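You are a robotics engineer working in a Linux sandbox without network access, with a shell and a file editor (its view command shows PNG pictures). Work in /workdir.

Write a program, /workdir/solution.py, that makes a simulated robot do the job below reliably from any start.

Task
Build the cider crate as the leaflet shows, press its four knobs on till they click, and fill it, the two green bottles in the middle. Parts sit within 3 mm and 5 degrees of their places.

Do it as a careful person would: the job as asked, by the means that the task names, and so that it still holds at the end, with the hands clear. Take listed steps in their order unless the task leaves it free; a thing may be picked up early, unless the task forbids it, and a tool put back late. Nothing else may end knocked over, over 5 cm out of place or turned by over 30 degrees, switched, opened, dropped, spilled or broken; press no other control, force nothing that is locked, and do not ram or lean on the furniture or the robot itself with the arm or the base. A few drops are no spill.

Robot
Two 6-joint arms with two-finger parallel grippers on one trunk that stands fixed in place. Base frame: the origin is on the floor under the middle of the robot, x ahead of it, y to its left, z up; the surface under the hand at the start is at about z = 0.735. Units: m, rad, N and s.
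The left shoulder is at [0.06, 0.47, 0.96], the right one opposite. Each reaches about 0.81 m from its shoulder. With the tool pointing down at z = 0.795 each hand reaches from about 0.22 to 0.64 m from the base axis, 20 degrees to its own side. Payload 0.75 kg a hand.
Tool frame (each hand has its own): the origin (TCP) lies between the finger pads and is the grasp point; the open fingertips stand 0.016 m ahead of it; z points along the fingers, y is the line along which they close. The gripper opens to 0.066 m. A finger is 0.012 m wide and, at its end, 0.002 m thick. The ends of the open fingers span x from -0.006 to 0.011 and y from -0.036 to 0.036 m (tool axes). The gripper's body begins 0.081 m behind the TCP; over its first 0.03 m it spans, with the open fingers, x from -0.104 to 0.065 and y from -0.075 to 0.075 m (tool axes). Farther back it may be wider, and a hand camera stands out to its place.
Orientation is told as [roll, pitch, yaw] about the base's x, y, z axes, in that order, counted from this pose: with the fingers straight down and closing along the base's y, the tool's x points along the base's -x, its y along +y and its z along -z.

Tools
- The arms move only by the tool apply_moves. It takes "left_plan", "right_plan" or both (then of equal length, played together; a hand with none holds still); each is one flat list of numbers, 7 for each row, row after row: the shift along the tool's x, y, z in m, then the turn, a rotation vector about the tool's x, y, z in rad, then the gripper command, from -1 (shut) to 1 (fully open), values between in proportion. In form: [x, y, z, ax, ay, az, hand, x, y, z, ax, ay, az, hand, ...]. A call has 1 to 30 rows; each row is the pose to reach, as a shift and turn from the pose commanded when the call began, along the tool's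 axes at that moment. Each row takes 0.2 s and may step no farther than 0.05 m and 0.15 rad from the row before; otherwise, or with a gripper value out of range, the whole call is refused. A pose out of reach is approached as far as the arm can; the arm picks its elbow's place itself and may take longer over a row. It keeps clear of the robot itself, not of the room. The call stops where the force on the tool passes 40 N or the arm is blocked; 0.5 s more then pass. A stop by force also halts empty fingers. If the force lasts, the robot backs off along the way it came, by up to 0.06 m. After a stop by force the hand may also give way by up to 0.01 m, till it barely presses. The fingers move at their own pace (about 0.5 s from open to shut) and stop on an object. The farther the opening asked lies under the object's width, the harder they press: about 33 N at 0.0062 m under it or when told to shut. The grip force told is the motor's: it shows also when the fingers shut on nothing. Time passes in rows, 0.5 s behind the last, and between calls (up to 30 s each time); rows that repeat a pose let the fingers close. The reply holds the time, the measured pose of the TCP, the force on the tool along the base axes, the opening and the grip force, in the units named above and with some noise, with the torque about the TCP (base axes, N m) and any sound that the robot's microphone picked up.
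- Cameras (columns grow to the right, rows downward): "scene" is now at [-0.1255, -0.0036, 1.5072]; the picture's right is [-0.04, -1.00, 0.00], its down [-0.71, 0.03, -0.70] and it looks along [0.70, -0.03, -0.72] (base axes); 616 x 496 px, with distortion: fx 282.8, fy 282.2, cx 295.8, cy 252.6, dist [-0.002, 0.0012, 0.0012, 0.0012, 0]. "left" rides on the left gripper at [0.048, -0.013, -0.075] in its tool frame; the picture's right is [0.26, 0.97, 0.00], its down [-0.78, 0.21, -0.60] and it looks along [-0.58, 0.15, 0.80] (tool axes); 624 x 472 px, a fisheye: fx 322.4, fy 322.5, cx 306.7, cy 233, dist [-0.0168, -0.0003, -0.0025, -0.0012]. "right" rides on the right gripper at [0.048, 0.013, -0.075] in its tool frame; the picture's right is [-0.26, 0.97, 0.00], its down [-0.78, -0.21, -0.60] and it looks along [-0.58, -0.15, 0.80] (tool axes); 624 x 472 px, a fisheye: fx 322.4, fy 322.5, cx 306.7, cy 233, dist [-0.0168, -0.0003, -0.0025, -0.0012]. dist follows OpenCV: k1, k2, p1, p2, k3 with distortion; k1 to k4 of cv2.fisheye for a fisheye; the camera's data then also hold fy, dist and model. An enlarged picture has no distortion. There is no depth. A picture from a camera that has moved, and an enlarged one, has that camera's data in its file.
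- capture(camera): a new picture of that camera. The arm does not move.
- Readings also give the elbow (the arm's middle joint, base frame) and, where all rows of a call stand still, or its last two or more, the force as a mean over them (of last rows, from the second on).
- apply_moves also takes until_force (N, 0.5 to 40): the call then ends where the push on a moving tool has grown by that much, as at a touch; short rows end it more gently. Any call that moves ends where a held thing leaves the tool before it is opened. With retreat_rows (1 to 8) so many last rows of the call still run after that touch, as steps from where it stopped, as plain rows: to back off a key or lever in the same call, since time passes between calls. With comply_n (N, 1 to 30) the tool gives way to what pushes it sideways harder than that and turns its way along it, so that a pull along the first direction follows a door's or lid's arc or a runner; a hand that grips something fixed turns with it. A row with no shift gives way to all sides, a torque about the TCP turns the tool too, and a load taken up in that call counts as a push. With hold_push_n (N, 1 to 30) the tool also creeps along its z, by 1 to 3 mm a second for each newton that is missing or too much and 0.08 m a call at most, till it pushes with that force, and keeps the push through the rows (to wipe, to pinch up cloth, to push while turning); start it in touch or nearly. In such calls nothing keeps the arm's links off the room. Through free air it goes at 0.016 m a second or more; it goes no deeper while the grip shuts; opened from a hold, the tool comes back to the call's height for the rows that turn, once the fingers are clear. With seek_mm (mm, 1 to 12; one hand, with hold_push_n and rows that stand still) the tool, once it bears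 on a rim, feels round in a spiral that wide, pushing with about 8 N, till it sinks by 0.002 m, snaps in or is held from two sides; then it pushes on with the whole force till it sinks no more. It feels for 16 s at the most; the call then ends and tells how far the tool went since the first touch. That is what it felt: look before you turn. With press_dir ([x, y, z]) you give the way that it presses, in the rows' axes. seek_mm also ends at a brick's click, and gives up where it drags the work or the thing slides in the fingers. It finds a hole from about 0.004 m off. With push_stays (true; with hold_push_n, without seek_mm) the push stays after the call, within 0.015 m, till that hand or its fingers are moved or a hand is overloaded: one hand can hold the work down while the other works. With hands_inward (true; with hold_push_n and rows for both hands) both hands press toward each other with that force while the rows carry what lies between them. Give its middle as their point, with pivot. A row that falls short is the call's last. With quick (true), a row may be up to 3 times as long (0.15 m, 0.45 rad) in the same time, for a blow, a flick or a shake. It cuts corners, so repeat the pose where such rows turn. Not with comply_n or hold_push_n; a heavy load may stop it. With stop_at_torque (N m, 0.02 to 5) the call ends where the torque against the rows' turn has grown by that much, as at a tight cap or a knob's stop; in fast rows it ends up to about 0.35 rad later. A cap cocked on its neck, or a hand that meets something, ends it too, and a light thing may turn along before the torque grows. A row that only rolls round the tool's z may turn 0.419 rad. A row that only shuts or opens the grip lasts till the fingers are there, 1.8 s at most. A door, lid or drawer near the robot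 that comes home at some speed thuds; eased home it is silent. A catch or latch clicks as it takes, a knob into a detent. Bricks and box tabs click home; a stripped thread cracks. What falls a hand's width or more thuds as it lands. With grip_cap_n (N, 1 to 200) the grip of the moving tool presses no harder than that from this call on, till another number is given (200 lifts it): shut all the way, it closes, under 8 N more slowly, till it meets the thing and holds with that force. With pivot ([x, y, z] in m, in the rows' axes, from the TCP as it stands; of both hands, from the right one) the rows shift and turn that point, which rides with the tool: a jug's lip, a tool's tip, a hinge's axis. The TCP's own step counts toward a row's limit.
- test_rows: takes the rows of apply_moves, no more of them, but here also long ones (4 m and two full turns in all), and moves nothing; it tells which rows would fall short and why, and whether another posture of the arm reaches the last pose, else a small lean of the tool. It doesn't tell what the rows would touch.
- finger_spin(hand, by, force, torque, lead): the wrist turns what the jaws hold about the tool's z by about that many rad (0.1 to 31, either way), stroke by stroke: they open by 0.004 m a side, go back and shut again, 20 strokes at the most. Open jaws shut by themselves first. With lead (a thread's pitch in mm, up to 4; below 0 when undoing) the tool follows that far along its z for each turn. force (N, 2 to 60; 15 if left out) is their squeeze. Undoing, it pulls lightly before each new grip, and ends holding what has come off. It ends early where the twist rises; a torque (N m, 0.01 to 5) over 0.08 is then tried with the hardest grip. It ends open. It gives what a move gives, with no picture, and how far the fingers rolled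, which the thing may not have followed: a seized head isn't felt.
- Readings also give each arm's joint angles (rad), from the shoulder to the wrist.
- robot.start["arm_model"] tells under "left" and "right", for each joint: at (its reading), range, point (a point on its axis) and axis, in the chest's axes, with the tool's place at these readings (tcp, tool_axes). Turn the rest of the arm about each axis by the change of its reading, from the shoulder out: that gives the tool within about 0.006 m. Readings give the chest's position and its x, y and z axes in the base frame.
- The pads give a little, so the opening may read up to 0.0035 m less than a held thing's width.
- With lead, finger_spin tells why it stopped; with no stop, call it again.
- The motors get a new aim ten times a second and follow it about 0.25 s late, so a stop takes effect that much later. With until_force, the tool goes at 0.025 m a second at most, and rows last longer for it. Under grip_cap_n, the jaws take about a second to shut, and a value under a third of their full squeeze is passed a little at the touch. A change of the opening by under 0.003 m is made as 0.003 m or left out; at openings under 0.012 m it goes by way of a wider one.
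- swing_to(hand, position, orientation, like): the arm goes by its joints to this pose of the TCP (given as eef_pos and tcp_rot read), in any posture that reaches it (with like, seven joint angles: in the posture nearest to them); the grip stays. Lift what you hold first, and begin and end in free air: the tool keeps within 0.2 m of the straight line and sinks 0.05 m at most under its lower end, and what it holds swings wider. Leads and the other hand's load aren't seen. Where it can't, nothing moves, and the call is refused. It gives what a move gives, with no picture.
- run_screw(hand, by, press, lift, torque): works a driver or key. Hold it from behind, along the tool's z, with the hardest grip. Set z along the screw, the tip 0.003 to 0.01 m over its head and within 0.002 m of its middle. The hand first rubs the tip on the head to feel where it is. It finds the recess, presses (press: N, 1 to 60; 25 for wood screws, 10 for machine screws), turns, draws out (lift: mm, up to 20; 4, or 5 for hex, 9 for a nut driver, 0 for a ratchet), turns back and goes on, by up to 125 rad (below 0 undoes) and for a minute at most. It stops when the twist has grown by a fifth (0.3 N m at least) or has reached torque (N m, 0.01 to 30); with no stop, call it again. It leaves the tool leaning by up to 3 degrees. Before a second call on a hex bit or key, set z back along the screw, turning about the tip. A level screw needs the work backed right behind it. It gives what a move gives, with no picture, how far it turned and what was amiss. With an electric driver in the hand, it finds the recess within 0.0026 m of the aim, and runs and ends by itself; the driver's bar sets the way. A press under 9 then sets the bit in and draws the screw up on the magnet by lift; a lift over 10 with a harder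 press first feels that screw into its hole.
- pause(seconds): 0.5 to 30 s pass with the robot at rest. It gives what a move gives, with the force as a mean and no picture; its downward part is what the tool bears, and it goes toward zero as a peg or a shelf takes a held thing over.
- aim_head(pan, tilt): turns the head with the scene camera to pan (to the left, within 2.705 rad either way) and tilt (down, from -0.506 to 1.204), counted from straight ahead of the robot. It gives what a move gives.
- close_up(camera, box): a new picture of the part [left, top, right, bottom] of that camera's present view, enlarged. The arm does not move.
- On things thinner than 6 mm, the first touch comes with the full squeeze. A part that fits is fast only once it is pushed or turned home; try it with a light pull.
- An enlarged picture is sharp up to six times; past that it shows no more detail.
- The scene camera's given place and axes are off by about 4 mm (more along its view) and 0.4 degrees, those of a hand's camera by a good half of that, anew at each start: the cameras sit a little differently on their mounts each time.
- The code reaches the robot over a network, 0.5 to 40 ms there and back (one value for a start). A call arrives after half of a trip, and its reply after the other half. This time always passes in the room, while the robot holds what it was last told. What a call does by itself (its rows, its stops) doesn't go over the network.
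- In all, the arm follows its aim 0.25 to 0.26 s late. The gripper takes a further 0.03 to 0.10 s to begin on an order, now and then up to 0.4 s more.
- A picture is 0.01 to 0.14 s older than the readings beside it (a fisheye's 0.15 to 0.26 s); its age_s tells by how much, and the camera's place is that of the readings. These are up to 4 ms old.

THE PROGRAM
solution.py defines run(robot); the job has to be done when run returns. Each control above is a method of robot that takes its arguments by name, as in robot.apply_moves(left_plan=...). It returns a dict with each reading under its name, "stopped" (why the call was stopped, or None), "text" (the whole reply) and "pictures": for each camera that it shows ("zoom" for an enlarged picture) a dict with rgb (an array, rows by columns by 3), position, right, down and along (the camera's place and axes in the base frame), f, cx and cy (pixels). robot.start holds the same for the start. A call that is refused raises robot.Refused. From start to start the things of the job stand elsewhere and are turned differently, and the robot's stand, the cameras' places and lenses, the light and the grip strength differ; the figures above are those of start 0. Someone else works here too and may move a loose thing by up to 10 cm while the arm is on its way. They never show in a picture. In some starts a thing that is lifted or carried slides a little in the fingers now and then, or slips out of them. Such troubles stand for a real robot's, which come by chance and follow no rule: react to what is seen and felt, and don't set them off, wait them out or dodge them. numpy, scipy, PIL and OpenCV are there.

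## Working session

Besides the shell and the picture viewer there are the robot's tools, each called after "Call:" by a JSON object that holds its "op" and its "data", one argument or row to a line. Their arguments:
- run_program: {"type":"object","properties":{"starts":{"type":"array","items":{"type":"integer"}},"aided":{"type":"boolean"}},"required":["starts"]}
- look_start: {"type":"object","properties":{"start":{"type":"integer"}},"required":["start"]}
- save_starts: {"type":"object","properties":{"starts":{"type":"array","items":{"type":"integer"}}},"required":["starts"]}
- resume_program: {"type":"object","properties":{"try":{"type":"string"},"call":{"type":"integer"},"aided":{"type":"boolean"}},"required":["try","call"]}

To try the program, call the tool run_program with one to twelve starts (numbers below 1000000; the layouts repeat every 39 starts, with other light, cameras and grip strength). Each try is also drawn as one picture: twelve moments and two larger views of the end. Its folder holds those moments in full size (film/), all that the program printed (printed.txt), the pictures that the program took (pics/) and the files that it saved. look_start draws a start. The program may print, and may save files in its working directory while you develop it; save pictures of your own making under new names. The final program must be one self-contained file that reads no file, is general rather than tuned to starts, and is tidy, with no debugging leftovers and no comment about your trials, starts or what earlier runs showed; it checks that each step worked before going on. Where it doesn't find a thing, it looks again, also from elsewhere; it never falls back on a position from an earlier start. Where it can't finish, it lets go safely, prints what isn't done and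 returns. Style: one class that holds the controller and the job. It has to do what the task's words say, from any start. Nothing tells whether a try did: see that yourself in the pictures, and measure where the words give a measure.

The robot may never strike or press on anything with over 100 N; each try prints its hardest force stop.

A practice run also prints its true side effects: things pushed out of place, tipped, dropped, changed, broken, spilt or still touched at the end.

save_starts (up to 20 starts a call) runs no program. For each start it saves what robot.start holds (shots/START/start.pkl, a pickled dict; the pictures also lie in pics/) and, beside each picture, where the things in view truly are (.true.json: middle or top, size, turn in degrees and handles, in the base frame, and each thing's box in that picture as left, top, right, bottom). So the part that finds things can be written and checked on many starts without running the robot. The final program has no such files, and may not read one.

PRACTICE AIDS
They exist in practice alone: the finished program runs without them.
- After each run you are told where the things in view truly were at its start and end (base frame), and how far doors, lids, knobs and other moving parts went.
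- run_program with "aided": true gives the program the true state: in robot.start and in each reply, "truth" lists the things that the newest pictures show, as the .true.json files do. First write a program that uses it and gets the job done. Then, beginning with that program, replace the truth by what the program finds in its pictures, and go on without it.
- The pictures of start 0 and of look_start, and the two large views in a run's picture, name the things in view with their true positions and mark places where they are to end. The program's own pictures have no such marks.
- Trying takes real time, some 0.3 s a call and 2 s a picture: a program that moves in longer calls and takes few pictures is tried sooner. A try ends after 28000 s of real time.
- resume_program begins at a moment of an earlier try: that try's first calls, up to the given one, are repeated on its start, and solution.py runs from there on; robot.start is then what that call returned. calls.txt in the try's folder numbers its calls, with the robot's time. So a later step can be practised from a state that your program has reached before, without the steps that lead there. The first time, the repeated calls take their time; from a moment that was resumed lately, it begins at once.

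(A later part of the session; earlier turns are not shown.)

```bash
cd /workdir && cat src/p5_job.py
```

```text
# ---------------------------------------------------------------- the job

ON_TABLE = np.array([1, 1, 0.02, 0.05, 0.05, 8])    # a spread, scaled by that of the position
IN_HAND = np.array([0.003, 0.0008, 0.003, 0.02, 0.06, 0.02])        # along the tool's axes
IN_CRATE = np.array([0.002, 0.002, 0.002, 0.03, 0.03, 0.02])


class CrateBuilder:
    """Keeps the model of the table and of both arms, and does the job with it."""

    def __init__(self, robot):
        self.robot = robot
        self.things = []
        self.head = self.lens = self.table = self.crate = None
        self.stations = {}
        self.site_grips = {site.name: grips_in_crate(site.kind, site.pose, site.step) for site in SITES}
        self.arms = {name: self.new_arm(name) for name in HANDS}
        self.note(robot.start)

    def new_arm(self, name):
        start = self.robot.start
        hand = body_of(None, pose())
        return Record(
            name=name, shoulder=np.add(start["chest position"], start["arm_model"][name]["point"][1]),
            errors=np.zeros(len(ERROR_SPREAD)), doubt=np.diag(ERROR_SPREAD ** 2), last_look=pose(),
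            command=None, synced=False, headings=np.ones(6), trims=np.zeros((2, 6)),
            grip=FULL_OPENING, held=None, load=0.0, mount=None, hand=hand,
            links=[body_of(link_shape(UPPER_ARM, 0.045), pose()),
                   body_of(link_shape(FOREARM, 0.036), pose()), hand])

    # ------------------------------------------------------------ moving

    def note(self, reply):
        """Take in the readings of a reply."""
        for name, arm in self.arms.items():
            axes = Rotation.from_euler("xyz", reply[name + "_tcp_rot"]).as_matrix() @ DOWN
            arm.reading = pose(reply[name + "_eef_pos"], axes)
            arm.joints = joints_of(arm, arm.reading)
            arm.opening = reply[name + "_opening"]
            arm.force = np.array(reply[name + "_contact_force"])
            self.update_links(arm)

    def update_links(self, arm):
        arm.links[0].pose, arm.links[1].pose, _ = link_poses(arm, arm.joints + arm.errors[:6])
        arm.hand.pose = true_tool(arm, arm.joints, arm.errors)
        arm.hand.shape = hand_shape(round(1000 * arm.opening, 1))
        ride_along(self.things)

    def swing(self, arm, command):
        """Go by the joints to a commanded pose; rows are counted from it afterwards."""
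        orientation = Rotation.from_matrix(command[:3, :3] @ DOWN).as_euler("xyz")
        self.note(self.robot.swing_to(hand=arm.name, position=command[:3, 3].tolist(),
                                      orientation=orientation.tolist()))
        arm.command, arm.synced = command, True

    def send(self, arm, commands, **options):
        """Command a series of poses, in as many rows and calls as that takes."""
        poses = [arm.command]
        for command in commands:
            start, step = poses[-1], twist(inverse(poses[-1]) @ command)
            count = 1 + int(max(length(step[:3]) / 0.045, length(step[3:]) / 0.13))
            poses += [start @ untwist(step * (k + 1) / count) for k in range(count)]
        for first in range(1, len(poses), 22):
            chunk, back = poses[first:first + 22], inverse(arm.command)
            rows = [(*twist(back @ command), 2 * arm.grip / FULL_OPENING - 1) for command in chunk]
            reply = self.robot.apply_moves(**{arm.name + "_plan": np.ravel(rows).tolist()}, **options)
            self.note(reply)
            arm.command = chunk[-1]
            if reply["stopped"]:
                arm.command, arm.synced = arm.reading, False
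                raise RuntimeError(f"the {arm.name} arm was stopped: {reply['stopped']}")
        return reply

    def follow(self, arm, joints, free=True, push=0.0):
        """Take the arm through rows of joint readings, leading each joint by what it will lag.

        In free air, what the joints still miss at the end trims that lead for later moves.
        """
        joints, last, headings = np.vstack([joints, joints[-1], joints[-1]]), arm.joints, []
        for row in joints:
            moving = np.abs(row - last) > 0.0012
            arm.headings = np.where(moving, np.sign(row - last), arm.headings)
            last = np.where(moving, row, last)
            headings.append(arm.headings)
        headings = np.array(headings)
        aims = joints + joint_lag(arm, joints, headings, arm.load - push)
        aims += np.where(headings > 0, arm.trims[1], arm.trims[0])
        aims[:, 2] = np.maximum(aims[:, 2], CRANK + 0.15)
        reply = self.send(arm, link_poses(arm, aims)[2])
        if free:
            gains = 0.6 + 0.25 * np.outer((-1, 1), arm.headings)
            arm.trims = np.clip(arm.trims + gains * (joints[-1] - arm.joints), -0.04, 0.04)
        return reply

    def move(self, arm, goal, free=True):
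        self.follow(arm, joints_for(arm, sweep(arm, arm.hand.pose, goal, 0.012)), free)

    def lower(self, arm, frame, goal, stops, span):
        """Ease a frame on the tool down onto its goal, and return how far above it it ended.

        stops are pairs of a height and of how far off the frame may be there, sideways. With
        None for that, it may be touching something, and is not pulled into line.
        """
        trims = arm.trims
        for height, slack in stops:
            for _ in range(5 if slack else 1):
                self.follow(arm, [gentle_joints(arm, frame, raised(goal, height), span)])
                if not slack:
                    arm.trims = np.clip(arm.trims, trims - 0.005, trims + 0.005)
                here = arm.hand.pose @ frame
                miss = (here - goal)[:3, 3]
                if miss[2] > height + 0.007:
                    arm.trims = trims
                    return miss[2]
                if slack and length(miss[:2]) + span * abs(wrap(yaw_of(here) - yaw_of(goal))) < slack:
                    break
            if slack:
                trims = arm.trims
        arm.trims = trims
        return miss[2]

    def set_grip(self, arm, opening):
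        arm.grip = min(opening, FULL_OPENING)
        self.send(arm, [arm.command])

    def others(self, thing):
        """The things that are neither this one nor riding on it."""
        return [other for other in self.things
                if other is not thing and (thing is None or other.carrier is not thing)]

    def route(self, arm, start, goal, thing=None, seat=None):
        """The best way up, across and down between two poses, or None if there is none."""
        maps = height_maps(self.others(thing))
        load = np.zeros((0, 3)) if thing is None else carry(seat, skin(thing.shape))
        opening = max(arm.opening, arm.grip) if thing is None else KIT[thing.kind].width
        best, least = None, np.inf
        for lift, reach in product((0, 0.02, 0.045, 0.075, 0.11, 0.15, 0.19), (REACH, 0.54, 0.48)):
            level = max(start[2, 3], goal[2, 3]) + lift
            corners = [start, raised(start, level - start[2, 3]), raised(goal, level - goal[2, 3]), goal]
            legs = [sweep(arm, a, b, 0.012) for a, b in zip(corners, corners[1:])]
            path = np.concatenate([legs[0], legs[0][-1:], legs[1], legs[1][-1:], legs[2]])
            gone = [length(path[:, :3, 3] - end[:3, 3]) for end in (start, goal)]
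            limits = [length(wrist_of(arm, end)) - 0.8 * away for end, away in zip((start, goal), gone)]
            path = within_reach(arm, path, np.maximum(reach, np.maximum(*limits)))
            cost = (3 * length(np.diff(path[:, :3, 3], axis=0)).sum() + strain(arm, path[1:]).mean())
            if cost >= least or np.abs(np.diff(joints_for(arm, path), axis=0)).max() > 0.35:
                continue
            points = np.concatenate([arm_points(arm, path, opening), carry(path, load)], 1)
            under_way = np.minimum(*[length(path[:, :2, 3] - end[:2, 3]) for end in (start, goal)])
            points[..., 2] -= np.minimum(0.5 * under_way, 0.014)[:, None]
            crowd = crowding(maps, points)
            cost += np.where(np.minimum(*gone) < 0.015, np.minimum(crowd, 3), crowd).sum()
            if cost < least:
                best, least = path, cost
        return best

    def travel(self, arm, goal):
        path = self.route(arm, arm.hand.pose, goal, arm.held, arm.held and arm.held.seat)
        if path is None:
            raise RuntimeError(f"the {arm.name} arm has no way to {goal[:3, 3].round(3)}")
        self.follow(arm, joints_for(arm, path[::-2][::-1]))

    def rest_pose(self, arm):
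        return tool_at(arm.shoulder + (0.2, 0.08 * np.sign(arm.shoulder[1]), 0.08), 0.0)

    def park(self, arm):
        if length(arm.hand.pose[:3, 3] - self.rest_pose(arm)[:3, 3]) > 0.05:
            self.travel(arm, self.rest_pose(arm))
        if not arm.synced:
            self.swing(arm, self.rest_pose(arm))

    # ------------------------------------------------------------ seeing

    def view(self, picture, body, mount):
        return Record(picture=picture, body=body, mount=mount, things=self.things,
                      image=cv2.GaussianBlur(picture["rgb"].astype(np.float32), (0, 0), 0.7),
                      robot=[link for arm in self.arms.values() for link in arm.links])

    def hand_view(self, arm):
        picture = self.robot.capture(camera=arm.name)["pictures"][arm.name]
        if arm.mount is None:
            arm.mount = inverse(arm.reading) @ camera_pose(picture)
        return self.view(picture, arm.hand, arm.mount)

    def scene_view(self, points):
        """A close-up from the head that takes in these points."""
        pixels = project(self.lens, carry(inverse(self.head.pose), points))
        low, high, whole = pixels.min(0), pixels.max(0), np.array(self.lens["rgb"].shape[1::-1])
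        size = whole * np.clip(((high - low + 8) / whole).max(), 1 / 6, 1)
        corner = np.clip((low + high - size) / 2, 0, whole - size)
        reply = self.robot.close_up(camera="scene", box=[int(v) for v in (*corner, *(corner + size))])
        return self.view(reply["pictures"]["zoom"], self.head, pose())

    def table_views(self):
        return [self.scene_view([(x, y, z) for x, z in ((0.2, TABLE), (0.82, TABLE + 0.18)) for y in band])
                for band in ((0.1, 0.7), (-0.25, 0.3), (-0.7, -0.1))]

    def all_of(self, kind):
        return [thing for thing in self.things if thing.kind == kind]

    def search(self, views, kind):
        """Add things of a kind that show in the views and are not known yet."""
        for place in sightings(views, kind, self.table, KIT[kind].count + 3):
            if len(self.all_of(kind)) == KIT[kind].count:
                break
            thing = body_of(SHAPES.get(kind, SHAPES["brown"]), raised(place, RACK_BED * (kind == "divider")), kind)
            maps = height_maps([other for other in self.things if other.kind != "rack"])
            self.things.append(thing)
            if kind == "bottle":
                thing.glass = glass_colour(views, thing)
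                thing.shape = SHAPES[thing.glass]
            if kind == "leaflet":
                fit_poses(views, [thing], [belief(thing, 0.006 * ON_TABLE * (5, 1, 1, 1, 1, 1))], (50,))
            fit = fit_poses(views, [thing], [belief(thing, 0.006 * ON_TABLE)])
            inside = carry(thing.pose, 0.8 * thing.shape.points)
            if not confirmed(fit, thing) or (inside[:, 2] < read_map(maps[0], inside)).mean() > 0.1:
                self.things[:] = self.others(thing)

    def parts(self):
        return [thing for thing in self.things if thing.kind not in ("rack", "leaflet")]

    def start_up(self):
        """Swing the arms out of the head's sight, find everything and learn the cameras' errors."""
        for arm in self.arms.values():
            self.swing(arm, self.rest_pose(arm))
        self.robot.aim_head(pan=0.0, tilt=0.92)
        self.lens = self.robot.capture(camera="scene")["pictures"]["scene"]
        self.head = body_of(None, camera_pose(self.lens))
        mounted = belief(self.head, (0.004, 0.004, 0.006, 0.007, 0.007, 0.007))
        views = self.table_views()
        self.table = table_top(views)
        for kind in MARKS:
            self.search(views, kind)
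            if self.parts():
                fit_poses(views, self.parts(), [mounted] + [belief(thing, 0.004 * ON_TABLE) for thing in self.parts()], ())
        self.crate = self.all_of("crate")[0]
        dividers = self.all_of("divider")
        if len(dividers) == 2:
            middle = (dividers[0].pose[:3, 3] + dividers[1].pose[:3, 3]) / 2
            self.things.append(body_of(SHAPES["rack"], upright(*middle[:2], TABLE, yaw_of(dividers[0].pose)), "rack"))
        for arm in self.arms.values():
            self.travel(arm, tool_at(arm.shoulder * (1, 0.75, 1) + (0.26, 0, 0.04), 0.0))
            self.find_mount(arm)
            self.look(arm)
            self.park(arm)

    def find_mount(self, arm):
        """Measure where the camera sits on the hand, from the open fingers in its picture."""
        view = self.hand_view(arm)
        camera = body_of(None, arm.hand.pose @ arm.mount)
        view.body, view.mount, view.things = camera, pose(), []
        fit_poses([view], [arm.hand], [belief(camera, [0.003] * 3 + [0.004] * 3)], (24, 10))
        arm.mount = inverse(arm.hand.pose) @ camera.pose

    def look(self, arm, beliefs=(), scene=None):
        """Measure the hand, and the things that have beliefs, against all that is in sight.

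        The hand's own camera is used, and the head's as well if there are points to aim it at.
        What is seen of the hand corrects the arm's errors, as in a Kalman filter.
        """
        moved = twist(inverse(arm.last_look) @ arm.reading)
        keep = np.exp(-(length(moved[:3]) + 0.2 * length(moved[3:])) / 0.12)
        fading = np.ones(len(arm.errors))
        fading[PASSING] = keep
        arm.errors = arm.errors * fading
        arm.doubt = arm.doubt * np.outer(fading, fading) + np.diag((1 - fading ** 2) * ERROR_SPREAD ** 2)
        arm.last_look = arm.reading
        self.update_links(arm)
        views = [self.hand_view(arm)] + ([] if scene is None else [self.scene_view(scene)])
        slopes = error_slopes(arm)
        doubt, before = slopes @ arm.doubt @ slopes.T, arm.hand.pose
        reach = int(np.clip(900 * np.sqrt(np.trace(doubt[3:, 3:])), 18, 50))
        fit = fit_poses(views, [*self.parts(), arm.hand], [belief(arm.hand, doubt), *beliefs], (reach, 12))
        gain = arm.doubt @ slopes.T @ np.linalg.inv(doubt)
        settled = fit.scatter[id(arm.hand)] + np.diag([0.0004] * 3 + [0.002] * 3) ** 2
        arm.errors = arm.errors + gain @ twist(inverse(before) @ arm.hand.pose)
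        arm.doubt = arm.doubt + gain @ (settled - doubt) @ gain.T
        for thing in self.things:
            if thing.carrier:
                thing.seat = inverse(thing.carrier.pose) @ thing.pose
        self.update_links(arm)
        return Record(views=views, **vars(fit))

    # ------------------------------------------------------------ planning

    def open_sites(self):
        taken = {thing.site for thing in self.things}
        return [site for site in SITES if site.name not in taken]

    def loose(self, site):
        """The things that could go to a site."""
        return [thing for thing in self.all_of(site.kind) if thing.glass == site.glass and not thing.site]

    def effort(self, arm, tools, costs, rise, maps, opening):
        """Add to the costs of tool poses their strain, also higher by rise, and their want of room."""
        costs = costs + np.maximum(strain(arm, tools), strain(arm, raised(tools, rise)))
        best = np.argsort(costs)[:min(170, np.isfinite(costs).sum())]
        result = np.full(len(tools), np.inf)
        result[best] = costs[best] + crowding(maps, arm_points(arm, tools[best], opening))
        return result

    def plan(self, thing, goals, rise, penalties=0.0, post=None):
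        """The ways to bring a thing to one of the goals in a single go.

        With post, the crate is to be held by the post at that pose in its frame.
        """
        spec = KIT[thing.kind if post is None else "post"]
        grips, grip_costs = grips_for(thing.kind) if post is None else all_grips("post", post)
        turns = turns_of(thing.kind)[:None if post is None else 1]
        maps = height_maps(self.others(thing))
        near = height_maps(self.things) if thing is self.crate else maps
        ends = (goals[:, None] @ turns).reshape(-1, 4, 4)
        penalties = np.repeat(np.broadcast_to(penalties, len(goals)), len(turns))
        opening, clear = spec.width + FINGER_ROOM, spec.top - spec.grip + 0.03
        ways = []
        for arm, (grip, cost) in product(self.arms.values(), zip(grips, grip_costs)):
            take = self.effort(arm, thing.pose @ turns @ grip, cost, clear, near, opening)
            if np.isfinite(take.min()):
                give = self.effort(arm, ends @ grip, penalties, max(rise, clear), maps, opening)
                turned = turns[take.argmin()]
                ways.append(Record(arm=arm, thing=thing, spec=spec, grip=turned @ grip, site=None,
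                                   goal=ends[give.argmin()] @ inverse(turned), rise=rise,
                                   choice=give.argmin() // len(turns), cost=take.min() + give.min()))
        return [way for way in ways if np.isfinite(way.cost)]

    def best_way(self, ways):
        """The cheapest of the ways for which the arm has routes, or None."""
        for way in sorted(ways, key=lambda way: way.cost)[:12]:
            arm, start = way.arm, way.thing.pose @ way.grip
            if (self.route(arm, raised(start, 0.025), raised(way.goal @ way.grip, max(way.rise, 0.025)),
                           way.thing, inverse(way.grip)) is not None and
                    self.route(arm, arm.hand.pose, raised(start, way.spec.top - way.spec.grip + 0.03)) is not None):
                return way
        return None

    def ways_in(self, sites):
        """Ways to bring a loose thing straight to one of the sites, which are all alike."""
        goals = self.crate.pose @ np.array([site.pose for site in sites])
        ways = [way for thing in self.loose(sites[0])
                for way in self.plan(thing, goals, sites[0].entries[0] + HOVER)]
        for way in ways:
            way.site = sites[way.choice]
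        return ways

    def site_effort(self, arm, site, frames, tops=None):
        return rough_effort(arm, frames, *self.site_grips[site.name], site.entries[0] + HOVER, tops)

    def ways_aside(self, thing, sites, keep_clear=()):
        """Ways to a free spot from which the thing can later go to the sites with ease."""
        spots = spots_on(self.table, thing.shape, 0.025, 1 if thing.kind in ROUND else 6)
        crates = [body_of(SHAPES["crate"], frame, "crate") for frame in (*self.stations.values(), *keep_clear)]
        spots = spots[~np.any([in_the_way(thing, spots, other) for other in self.things + crates], 0)]
        station = self.stations[PHASES[thing.kind]][None]
        onward = np.min([np.mean([self.site_effort(arm, site, station).clip(0, 6) for site in sites]) +
                         (np.maximum(np.abs(length(spots[:, :2, 3] - arm.shoulder[:2]) - 0.42) - 0.05, 0) / 0.06) ** 2
                         for arm in self.arms.values()], 0)
        return self.plan(thing, spots, HOVER, onward + 2 * length(spots[:, :2, 3] - thing.pose[:2, 3]))

    def clearing_cost(self, frames, phase):
        """For crate poses, the cost of moving what will still be in the way when a phase begins."""
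        return sum(in_the_way(self.crate, frames, other) * HANDLING.get(other.kind, HOPELESS)
                   for other in self.others(self.crate) if PHASES.get(other.kind, phase) >= phase)

    def choose_stations(self):
        """Where the crate is to stand in each phase, so that the rest of the job costs least."""
        frames = np.concatenate([self.crate.pose[None], spots_on(self.table, self.crate.shape, 0.018, 12)])
        tops, arms = height_maps(self.others(self.crate))[0], list(self.arms.values())
        phases = {}
        for site in self.open_sites():
            phases.setdefault(PHASES[site.kind], []).append(site)
        onward, choices = np.zeros(len(frames)), {}
        for phase, sites in reversed(phases.items()):
            staying = onward
            for site in sites:
                stock = np.reshape([thing.pose for thing in self.loose(site)], (-1, 4, 4))
                beyond = [(rough_effort(arm, stock, *all_grips(site.kind)) > 4).sum() / max(len(stock), 1) for arm in arms]
                staying = staying + np.min([self.site_effort(arm, site, frames, tops) + share * HANDLING.get(site.kind, HOPELESS)
                                            for arm, share in zip(arms, beyond)], 0)
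            grips = grips_in_crate("crate", pose(), sites[0].step)
            lifting = np.array([rough_effort(arm, frames, *grips, 0.06, tops) for arm in arms])
            arriving = (lifting + self.clearing_cost(frames, phase) + staying +
                        2 * length(frames[:, :2, 3] - self.crate.pose[:2, 3]))
            moving = HANDLING["crate"] + lifting + arriving.min(1)[:, None]
            choices[phase] = np.where(staying <= moving.min(0), np.arange(len(frames)), arriving.argmin(1)[moving.argmin(0)])
            onward = np.minimum(staying, moving.min(0))
        index = 0
        for phase in phases:
            index = choices[phase][index]
            self.stations[phase] = frames[index]

    def choose_drag(self, phase):
        """The post by which to drag the crate along its diagonal into reach, and the poses on the way."""
        options = []
        grips = grips_in_crate("crate", pose(), self.open_sites()[0].step)
        for x, y in product((-POST_X, POST_X), (-POST_Y, POST_Y)):
            post = pose((x, y, 0))
            frames = self.crate.pose @ pose(np.outer(np.arange(0.02, 0.2, 0.02), unit(post[:3, 3])))
            holding, lifting = (np.min([rough_effort(arm, where, *tools, 0.06) for arm in self.arms.values()], 0)
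                                for where, tools in ((self.crate.pose[None], all_grips("post", post)), (frames, grips)))
            costs = holding + lifting + np.maximum.accumulate(self.clearing_cost(frames, phase)) + 0.2 * np.arange(len(frames))
            options.append((costs.min(), post, frames[:costs.argmin() + 1]))
        return min(options, key=lambda option: option[0])[1:]

    # ------------------------------------------------------------ handling

    def pick(self, way):
        arm, thing, spec = way.arm, way.thing, way.spec
        rise = spec.top - spec.grip
        self.park(self.arms[HANDS[arm.name == HANDS[0]]])
        arm.grip = spec.width + 2 * FINGER_ROOM
        self.travel(arm, raised(thing.pose @ way.grip, rise + 0.03))
        if not confirmed(self.look(arm, [belief(thing, 0.003 * ON_TABLE)]), thing):
            raise RuntimeError(f"the {thing.kind} is not where it was")
        arm.grip = spec.width + FINGER_ROOM
        stops = [(rise + 0.008, 0.004), (0.007, 0.0025), (0.0, 0.002)]
        if self.lower(arm, pose((0, 0, 0.008)), thing.pose @ way.grip @ pose((0, 0, 0.008)), stops, 0.03) > 0.005:
            raise RuntimeError(f"the fingers did not get down round the {thing.kind}")
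        self.set_grip(arm, 0.0)
        if not -0.005 < arm.opening - spec.width < 0.003:
            raise RuntimeError(f"the fingers closed to {arm.opening:.4f} m on the {thing.kind}")
        arm.held, thing.carrier, thing.seat = thing, arm.hand, inverse(way.grip)

    def release(self, way):
        """Let go, and lift the hand clear."""
        arm = way.arm
        way.thing.carrier, arm.held, arm.load = None, None, 0.0
        self.follow(arm, [arm.joints], free=False)
        self.set_grip(arm, way.spec.width + FINGER_ROOM)
        self.move(arm, raised(arm.hand.pose, way.spec.top - way.spec.grip + 0.03))

    def transfer(self, way):
        """Pick a thing up, and set it into the crate or down on the table."""
        arm, thing, site = way.arm, way.thing, way.site
        base = self.crate if site else body_of(None, pose())
        target = inverse(base.pose) @ way.goal
        entries = site.entries if site else []
        stops = [(way.rise - HOVER + height, slack) for height, slack in ((0.008, 0.002), (0.004, 0.001))]
        height = stops[-1][0]
        while height > 0:
            close = any(-0.004 < height - entry < 0.013 for entry in entries)
            height = max(height - (0.003 if close else 0.01), -0.002)
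            stops.append((height, None))
        self.pick(way)
        arm.load = sum(KIT[other.kind].weight for other in self.things if other is thing or other.carrier is thing)
        self.move(arm, raised(arm.hand.pose, 0.025))
        self.travel(arm, raised(way.goal, max(way.rise, 0.025)) @ inverse(thing.seat))
        for _ in range(5):
            beliefs = [belief(arm.hand, IN_HAND, thing)] + [belief(base, 0.002 * ON_TABLE)] * bool(site)
            points = [carry(body.pose, body.shape.points) for body in (thing, base) if body.shape]
            fit = self.look(arm, beliefs, np.concatenate(points))
            height = self.lower(arm, thing.seat, base.pose @ target, stops, thing.shape.high[0])
            if height < 0.005:
                break
            self.move(arm, raised(base.pose @ target, way.rise) @ inverse(thing.seat))
        else:
            raise RuntimeError(f"the {thing.kind} does not go down")
        self.release(way)
        thing.pose = base.pose @ target
        if site:
            thing.carrier, thing.seat, thing.site = base, target, site.name
        beliefs = [belief(thing, IN_CRATE, base), belief(base, 0.002 * ON_TABLE)] if site else [belief(thing, 0.003 * ON_TABLE)]
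        fit = self.look(arm, beliefs, np.concatenate([carry(part.pose, part.shape.points) for part in self.parts()]))
        if site:
            thing.seat = target
        ride_along(self.things)

    def drag(self, way):
        self.pick(way)
        self.move(way.arm, way.goal @ way.grip, free=False)
        self.release(way)
        self.crate.pose = way.goal
        ride_along(self.things)
        self.look(way.arm, [belief(self.crate, 0.012 * ON_TABLE)], carry(way.goal, self.crate.shape.points))

    # ------------------------------------------------------------ the order of work

    def clear(self, frames):
        """Move one thing that is in the way of the crate at these poses; False if there is none."""
        blocking = [other for other in self.others(self.crate)
                    if other.kind in HANDLING and in_the_way(self.crate, frames, other).any()]
        if blocking:
            self.take(self.transfer, [way for thing in blocking for way in self.ways_aside(
                thing, [site for site in self.open_sites() if site.kind == thing.kind], frames)])
        return bool(blocking)

    def take(self, action, ways):
        way = self.best_way(ways)
        if way is None:
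            raise RuntimeError("there is no way to do the next step")
        action(way)

    def advance(self):
        """Do the next single thing that the job needs."""
        sites = self.open_sites()
        sites = [site for site in sites if site.step == sites[0].step]
        phase = PHASES[sites[0].kind]
        if phase not in self.stations:
            self.choose_stations()
        station = self.stations[phase]
        off = inverse(station) @ self.crate.pose
        if length(off[:3, 3]) > 0.015 or abs(wrap(yaw_of(off), np.pi)) > 0.12:
            ways = self.plan(self.crate, station[None], HOVER)
            if ways:
                if not self.clear(station[None]):
                    self.take(self.transfer, ways)
                return
            post, frames = self.choose_drag(phase)
            if not self.clear(frames):
                self.take(self.drag, self.plan(self.crate, frames[-1:], 0.0, post=post))
                self.stations.clear()
            return
        if sites[0].kind == "bottle":
            stock = np.mean([thing.pose[:3, 3] for site in sites for thing in self.loose(site)], 0)
            shoulder = min((arm.shoulder for arm in self.arms.values()), key=lambda point: length(point - stock))
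            sites = [max(sites, key=lambda site: length((self.crate.pose @ site.pose)[:3, 3] - shoulder))]
        way = self.best_way(self.ways_in(sites))
        if way:
            self.transfer(way)
        else:
            self.take(self.transfer, [way for thing in self.loose(sites[0]) for way in self.ways_aside(thing, sites)])
```

```bash
cd /workdir && cat src/p3_arms.py src/p4_kit.py
```

```text
# ---------------------------------------------------------------- arms

UPPER_ARM, FOREARM, HAND, CRANK = 0.3059, 0.300, 0.1997, 0.1957
FULL_OPENING = 0.066
REACH = 0.594                           # from shoulder to wrist, with the elbow still a little bent
JOINT_LOW = np.array([-2.0, -1.6, CRANK + 0.33, -2.4, 0.22, -2.9])
JOINT_HIGH = np.array([2.0, 1.2, 2.7, 2.4, 2.1, 2.9])
STIFFNESS = np.array([43.0, 265.0, 227.0, 10.4, 37.0, 10.4])        # N m per rad

# An arm's errors: six joint offsets, a shift of its base, a lasting offset of the tool, and a
# passing one that holds only near the posture and load at which it was seen.
ERROR_SPREAD = np.array([0.02, 0.025, 0.03, 0.05, 0.05, 0.05] + [0.005] * 3 +
                        [0.003] * 3 + [0.03] * 3 + [0.0012] * 3 + [0.005] * 3)
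PASSING = slice(15, 21)


def link_poses(arm, joints):
    """Poses of upper arm, forearm and tool, as the joint readings have them."""
    q = np.moveaxis(joints, -1, 0)
    swing = about(2, q[0])
    upper, fore = swing @ about(1, q[1] + CRANK), swing @ about(1, q[1] + q[2])
    tool = fore @ about(2, q[3]) @ about(1, q[4]) @ about(2, q[5])
    elbow = arm.shoulder + UPPER_ARM * upper[..., 2]
    return (pose(arm.shoulder, upper), pose(elbow, fore),
            pose(elbow + FOREARM * fore[..., 2] + HAND * tool[..., 2], tool))


def wrist_of(arm, tools):
    return tools[..., :3, 3] - HAND * tools[..., :3, 2] - arm.shoulder


def joints_of(arm, tools):
    """The joint readings at which the tool reads these poses; the arm stretches if out of reach."""
    x, y, z = np.moveaxis(wrist_of(arm, tools), -1, 0)
    square = x * x + y * y + z * z
    bend = np.arccos(np.clip((square - UPPER_ARM ** 2 - FOREARM ** 2) / (2 * UPPER_ARM * FOREARM), -1, 1))
    lean = (np.arctan2(np.hypot(x, y), z) -
            np.arctan2(FOREARM * np.sin(bend), UPPER_ARM + FOREARM * np.cos(bend)))
    swing = np.arctan2(y, x)
    m = (about(2, swing) @ about(1, lean + bend)).swapaxes(-1, -2) @ tools[..., :3, :3]
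    return np.stack([swing, lean - CRANK, bend + CRANK, np.arctan2(m[..., 1, 2], m[..., 0, 2]),
                     np.arccos(np.clip(m[..., 2, 2], -1, 1)),
                     np.arctan2(m[..., 2, 1], -m[..., 2, 0])], -1)


def true_tool(arm, joints, errors):
    tool = link_poses(arm, joints + errors[:6])[2]
    return shifted(tool, errors[6:9]) @ untwist(errors[9:15] + errors[PASSING])


def joints_for(arm, tools):
    """The joint readings at which the tool truly has these poses, as far as its errors are known."""
    errors = arm.errors
    tools = shifted(tools, -errors[6:9]) @ inverse(untwist(errors[9:15] + errors[PASSING]))
    return joints_of(arm, tools) - errors[:6]


def error_slopes(arm):
    """How the tool's true pose, along its own axes, depends on the arm's errors."""
    back = inverse(true_tool(arm, arm.joints, arm.errors))
    return np.array([twist(back @ true_tool(arm, arm.joints, arm.errors + 1e-6 * change))
                     for change in np.eye(len(arm.errors))]).T / 1e-6


def joint_lag(arm, joints, headings, load):
    """How far the aim must lead the joints to bear gravity, friction and a load (N, downward)."""
    _, fore, tool = link_poses(arm, joints)
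    nudged = link_poses(arm, joints[:, None] + 1e-6 * np.eye(6))[2]
    lever = (nudged[..., 2, 3] - tool[:, None, 2, 3]) / 1e-6
    hand_out = -lever[:, 2] - FOREARM * length(fore[:, :2, 2])
    outer = -lever[:, 2] - 0.7 * hand_out
    whole = lever[:, 2] - lever[:, 1] + 0.55 * outer + 0.035 * hand_out
    sag = lever * (0, 0, 0, 0.029, 0.018, 0)
    sag[:, 1], sag[:, 2] = -0.042 * whole - 0.004, 0.022 - 0.105 * outer
    friction = np.tile((0.0017, 0.006, 0.006, 0.0027, 0.0032, 0.0025), (len(joints), 1))
    friction[:, 1] += 0.020 * whole
    return sag + headings * friction + load * lever / STIFFNESS


def gentle_joints(arm, frame, goal, span):
    """Joint readings that bring a frame on the tool close to its goal, sparing stiff joints.

    Turning the shoulder or elbow back through its friction jolts the hand, so the wrist makes
    up for them where a little height and tilt are the only price. span weighs the heading.
    """
    joints = joints_for(arm, goal @ inverse(frame))
    nearby = [true_tool(arm, joints + 1e-6 * change, arm.errors) @ frame for change in np.eye(6)]
    slopes = np.array([(*(near - goal)[:3, 3], *turn_of(near @ inverse(goal))) for near in nearby])
    slopes = (slopes * (1, 1, 0.4, 0.06, 0.06, span)).T / 1e-6
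    options = []
    for shoulder, elbow in product((False, True), repeat=2):
        still = np.array([False, shoulder, elbow, False, False, False])
        change = still * (arm.joints - joints)
        change[~still] = np.linalg.lstsq(slopes[:, ~still], -slopes @ change, rcond=None)[0]
        reversing = (joints + change - arm.joints) * arm.headings < -1e-6
        options.append((length(slopes @ change) + reversing[1:3] @ (0.001, 0.0005), joints + change))
    return min(options, key=lambda option: option[0])[1]


def strain(arm, tools):
    """How awkward tool poses are for an arm: 0 when easy, infinite when it cannot take them."""
    joints = joints_for(arm, tools)
    slack = np.minimum(joints - JOINT_LOW, JOINT_HIGH - joints)
    tight = np.clip(1 - slack / (0.3, 0.2, 0.5, 1.3, 0.35, 1.2), 0, None)
    return np.where(slack.min(-1) > 0, tight ** 2 @ (1, 1, 3, 1, 1, 1), np.inf)


def tool_at(place, yaw, lean=0.0):
    """A tool pose whose fingers lean from straight down toward the heading yaw."""
    return pose(place, about(2, yaw) @ about(1, -np.asarray(lean)) @ DOWN)


def sweep(arm, start, end, step):
    """Tool poses from one pose to another, by the way round that the wrist can roll."""
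    bearings = [np.arctan2(*wrist_of(arm, tool)[1::-1]) for tool in (start, end)]
    rolls = [wrap(yaw_of(tool) - bearing) for tool, bearing in zip((start, end), bearings)]
    spin = rolls[1] + bearings[1] - rolls[0] - bearings[0]
    rest = turn_of(start[:3, :3].T @ about(2, -spin) @ end[:3, :3])
    shift = end[:3, 3] - start[:3, 3]
    count = int(np.ceil(max(length(shift), 0.22 * np.hypot(spin, length(rest)), 1e-6) / step))
    share = np.arange(1, count + 1)[:, None] / count
    return pose(start[:3, 3] + share * shift,
                about(2, share[:, 0] * spin) @ start[:3, :3] @ turn(share * rest))


def within_reach(arm, tools, reach):
    """The poses, drawn in level toward the shoulder wherever the wrist would be too far out."""
    wrist = wrist_of(arm, tools)
    allowed = np.sqrt(np.maximum(reach ** 2 - wrist[..., 2] ** 2, 0.01))
    excess = np.maximum(length(wrist[..., :2]) - allowed, 0)
    return shifted(tools, -excess[..., None] * unit(wrist * (1, 1, 0)))


# ---------------------------------------------------------------- room to move

MARGINS = np.array([0.0, 0.002, 0.004, 0.008, 0.014, 0.022])
CROWDING = np.array([np.inf, 3.0, 1.5, 0.7, 0.3, 0.1, 0.0])     # cost by the number of margins kept


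def solids(form):
    """Point sets whose hulls together cover a shape; cones come in slices."""
    angle = np.linspace(0, 2 * np.pi, 12, endpoint=False)
    circle = 1.02 * np.column_stack([np.cos(angle), np.sin(angle), 0 * angle])
    result = []
    for corners in form.corners:
        lower, upper = corners[0::2], corners[1::2]
        count = 1 + int(length((upper - lower)[:, :2]).max() / 0.01)
        result += [np.vstack([lower + (upper - lower) * (k + j) / count for j in (0, 1)])
                   for k in range(count)]
    for x, y, z0, z1, r0, r1 in form.cones[:, :6]:
        count = 1 + int(min(abs(r1 - r0), z1 - z0) / 0.004)
        rims = [(x, y, z0 + (z1 - z0) * k / count) + (r0 + (r1 - r0) * k / count) * circle
                for k in range(count + 1)]
        result += [np.vstack(pair) for pair in zip(rims, rims[1:])]
    return result


def height_maps(bodies):
    """For each of the margins, the height below which a point comes too near to a body."""
    top = np.zeros(MAP_SIZE, np.float32)
    pieces = [carry(body.pose, solid) for body in bodies for solid in solids(body.shape)]
    for piece in sorted(pieces, key=lambda points: points[:, 2].max()):
        cells = np.rint(16 * (piece[:, 1::-1] - MAP_CORNER[::-1]) / CELL).astype(np.int32)
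        cv2.fillConvexPoly(top, cv2.convexHull(cells), piece[:, 2].max(), shift=4)
    maps = []
    for margin in MARGINS:
        disc = cv2.getStructuringElement(cv2.MORPH_ELLIPSE, (2 * round(margin / CELL) + 1,) * 2)
        maps.append(np.maximum(cv2.dilate(top, disc) + 0.3 * margin, TABLE - 0.001))
    return np.array(maps)


def read_map(maps, points):
    cells = np.rint((points[..., :2] - MAP_CORNER) / CELL).astype(int)
    return maps[..., cells[..., 0].clip(0, MAP_SIZE[0] - 1), cells[..., 1].clip(0, MAP_SIZE[1] - 1)]


def crowding(maps, points):
    """Cost of how near each set of points comes to the bodies: infinite where it touches one."""
    return CROWDING[(points[..., 2] > read_map(maps, points)).all(-1).sum(0)]


def skin(form, spacing=0.012):
    """Points all over a shape's surface, close enough that no post can pass between them."""
    points = [form.points[::2]]
    for corners, face in product(form.corners, BLOCK_FACES):
        a, b, c, d = corners[face]
        u, v = (np.linspace(0, 1, 2 + int(length(side) / spacing))[:, None] for side in (b - a, c - a))
        near, far = a + u * (b - a), c + u * (d - c)
        points.append((near + v[:, None] * (far - near)).reshape(-1, 3))
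    points = np.concatenate(points)
    return points[np.unique(np.rint(points / (spacing / 2)), axis=0, return_index=True)[1]]


@lru_cache(maxsize=None)
def hand_skin(opening_mm):
    return skin(hand_shape(opening_mm))


def arm_points(arm, tools, opening):
    """Points of the hand and along the forearm's underside, for each pose of the tool."""
    fore = link_poses(arm, joints_for(arm, tools) + arm.errors[:6])[1]
    under = [(0.036, y, z) for y in (-0.025, 0, 0.025) for z in np.linspace(0.1, FOREARM + 0.03, 12)]
    return np.concatenate([carry(tools, hand_skin(round(1000 * opening))), carry(fore, under)], -2)


# ---------------------------------------------------------------- the kit and its leaflet

def part(count, width=0.0, weight=0.0, top=0.0, grip=0.0, offsets=(0,), leans=(0,), room=(0, 0)):
    """How many there are, and how to handle one.

    width: where it is gripped; weight: in N; top: its height; grip: the height that the
    fingertips reach down to; offsets along it and leans (degrees): the grips to choose from;
    room: half length and width of the patch that the hand needs round it.
    """
    return Record(**locals())


SLAT_LEANS = (0, 10, 20, 30, 40)
KIT = {
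    "leaflet": part(1),
    "rack": part(1),
    "crate": part(1, 0.006, 3.3, BOARD_TOP, 0.044, leans=(0, 10, 20, 28, 35)),
    "post": part(4, 0.010, 0.0, POST_TOP, 0.068, leans=(0, 12, 24, 34, 42)),
    "divider": part(2, 0.006, 0.2, DIVIDER_HEIGHT, 0.036, (-0.022, 0.022, -0.036, 0.036),
                    (0, 12, 24, 36), (0.07, 0.05)),
    "short": part(4, SLAT_WIDTH, 0.2, SLAT_HEIGHT, 0.004, (0, -0.03, 0.03, -0.042, 0.042),
                  SLAT_LEANS, (0.03, 0.06)),
    "long": part(4, SLAT_WIDTH, 0.3, SLAT_HEIGHT, 0.004, (0, -0.03, 0.03, -0.064, 0.064),
                 SLAT_LEANS, (0.03, 0.06)),
    "knob": part(4, 2 * KNOB_RADIUS, 0.1, KNOB_HEIGHT, 0.005, (0,), (0, 12, 24, 34, 42), (0.04, 0.04)),
    "bottle": part(6, 0.028, 3.9, BOTTLE_HEIGHT, 0.145, (0,), (0, 10, 20, 30, 38, 45, 52), (0.04, 0.04)),
}
FINGER_ROOM = 0.014                     # how much wider than a thing the fingers open round it
HOVER = 0.016                           # how high a thing waits above where it will first touch
WALL_TOP = FLOOR_TOP + 4 * SLAT_HEIGHT

# The leaflet's steps: kind, the height it rests at, the heights at which it meets its guides,
# and its places (x, y, yaw) in the crate. The crate stays where it is during each phase.
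SHORT_SIDES = [(x, 0, np.pi / 2) for x in (-POST_X, POST_X)]
LONG_SIDES = [(0, y, 0) for y in (-POST_Y, POST_Y)]
STEPS = [
    ("divider", FLOOR_TOP, (BOARD_TOP, BOARD_TOP - 0.03), [(x, 0, np.pi / 2) for x in (-SLOT_X, SLOT_X)]),
    ("short", FLOOR_TOP, (POST_TOP,), SHORT_SIDES),
    ("long", FLOOR_TOP + SLAT_HEIGHT, (POST_TOP,), LONG_SIDES),
    ("short", FLOOR_TOP + 2 * SLAT_HEIGHT, (POST_TOP,), SHORT_SIDES),
    ("long", FLOOR_TOP + 3 * SLAT_HEIGHT, (POST_TOP,), LONG_SIDES),
    ("knob", WALL_TOP, (POST_TOP,), list(product((-POST_X, POST_X), (-POST_Y, POST_Y), (0,)))),
    ("bottle", FLOOR_TOP, (WALL_TOP,), list(product((-CELL_X, 0, CELL_X), (-CELL_Y, CELL_Y), (0,)))),
]
PHASES = {"divider": 0, "short": 1, "long": 1, "knob": 2, "bottle": 3}
SITES = [Record(step=step, kind=kind, pose=upright(x, y, level, yaw), name=(step, x, y),
                entries=[rim - level for rim in rims],
                glass=("brown" if x else "green") if kind == "bottle" else None)
         for step, (kind, level, rims, places) in enumerate(STEPS) for x, y, yaw in places]

# What it costs, in the units of strain, to handle a thing once more.
HANDLING = {"crate": 4.0, "post": 6.0, "short": 2.0, "long": 2.0, "knob": 2.0, "bottle": 3.0}
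HOPELESS = 100.0


def grips_for(kind):
    """The tool poses, in a thing's own frame, at which it may be held, and what each costs."""
    spec = KIT[kind]
    offset, lean = (grid.ravel() for grid in np.meshgrid(spec.offsets, np.radians(spec.leans)))
    tips = np.column_stack([offset, 0 * offset, spec.grip + 0.005 * np.sin(lean)])
    tools = tool_at(tips, 0.0, lean) @ pose((-0.0035, 0, -0.016))
    tools[:, 0, 3] += 0.011 * np.sin(lean)
    return tools, 10 * np.abs(offset) + 1.5 * lean ** 2


def turns_of(kind):
    """The turns about its upright axis that leave a thing looking the same."""
    count = 24 if kind in (*ROUND, "post") else 2
    return upright(0, 0, 0, np.linspace(0, 2 * np.pi, count, endpoint=False))


def all_grips(kind, where=pose()):
    """The grips at every turn of a thing that stands at a pose, and their costs."""
    grips, costs = grips_for(kind)
    turns = turns_of(kind)
    return (where @ turns[:, None] @ grips).reshape(-1, 4, 4), np.tile(costs, len(turns))


def grips_in_crate(kind, where, step):
    """The grips, in the crate's frame, for which there is room once the steps before are done."""
    frame = upright(0.5, 0, TABLE)
    built = [body_of(SHAPES[site.glass or site.kind], frame @ site.pose) for site in SITES if site.step < step]
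    tools, costs = all_grips(kind, where)
    hand = hand_skin(round(1000 * (KIT[kind].width + FINGER_ROOM)))
    costs = costs + crowding(height_maps([body_of(SHAPES["crate"], frame), *built]), carry(frame @ tools, hand))
    return tools[np.isfinite(costs)], costs[np.isfinite(costs)]


def rough_effort(arm, frames, tools, costs, rise=0.03, tops=None):
    """The least cost of the tool poses in each of many frames, by reach and by tall things."""
    away = length(carry(frames, carry(tools, [(0, 0, -HAND)])[:, 0]) + rise * UP - arm.shoulder)
    costs = costs + (np.maximum(away - 0.55, 0) / 0.028) ** 2 + (np.maximum(0.34 - away, 0) / 0.05) ** 2
    possible = away < 0.59
    if tops is not None:
        palms = carry(frames, carry(tools, [(-0.02, 0, -0.1)])[:, 0])
        low = (tops < palms[..., 2].min() - 0.04).astype(np.uint8)
        possible &= CELL * read_map(cv2.distanceTransform(low, cv2.DIST_L2, 5), palms) > 0.095
    return np.where(possible, costs, HOPELESS).min(-1)


def footprint(form, frames, half=None):
    """Middles, axes and half sizes of a shape's outline on the table, or of a patch round it."""
    half = (form.high - form.low)[:2] / 2 if half is None else np.array(half)
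    return carry(frames, [form.middle])[..., 0, :2], frames[..., :2, :2], half + 0.006


def overlap(many, one):
    (middles, axes, half), (middle, other_axes, other_half) = many, one
    gap, mixed = middles - middle, np.abs(axes.swapaxes(-1, -2) @ other_axes)
    return ((np.abs(np.einsum("...i,...ij->...j", gap, axes)) < half + mixed @ other_half).all(-1) &
            (np.abs(gap @ other_axes) < other_half + half @ mixed).all(-1))


def in_the_way(thing, frames, other):
    """At which of the frames a thing would overlap another, or leave no room to grip either."""
    mine = footprint(thing.shape, frames), footprint(thing.shape, frames, KIT[thing.kind].room)
    theirs = footprint(other.shape, other.pose), footprint(other.shape, other.pose, KIT[other.kind].room)
    return overlap(mine[0], theirs[0]) | overlap(mine[1], theirs[0]) | overlap(mine[0], theirs[1])


def spots_on(table, form, spacing, headings):
    """A grid of poses at which a shape stands wholly on the table."""
    grid = np.meshgrid(np.arange(0.24, 0.6, spacing), np.arange(-0.7, 0.7, spacing),
                       np.arange(headings) * np.pi / headings)
    frames = upright(grid[0].ravel(), grid[1].ravel(), TABLE, grid[2].ravel())
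    corners = carry(frames, np.where(CORNERS, form.high, form.low))
    return frames[read_map(table, corners).min(-1) > 0.008]
```

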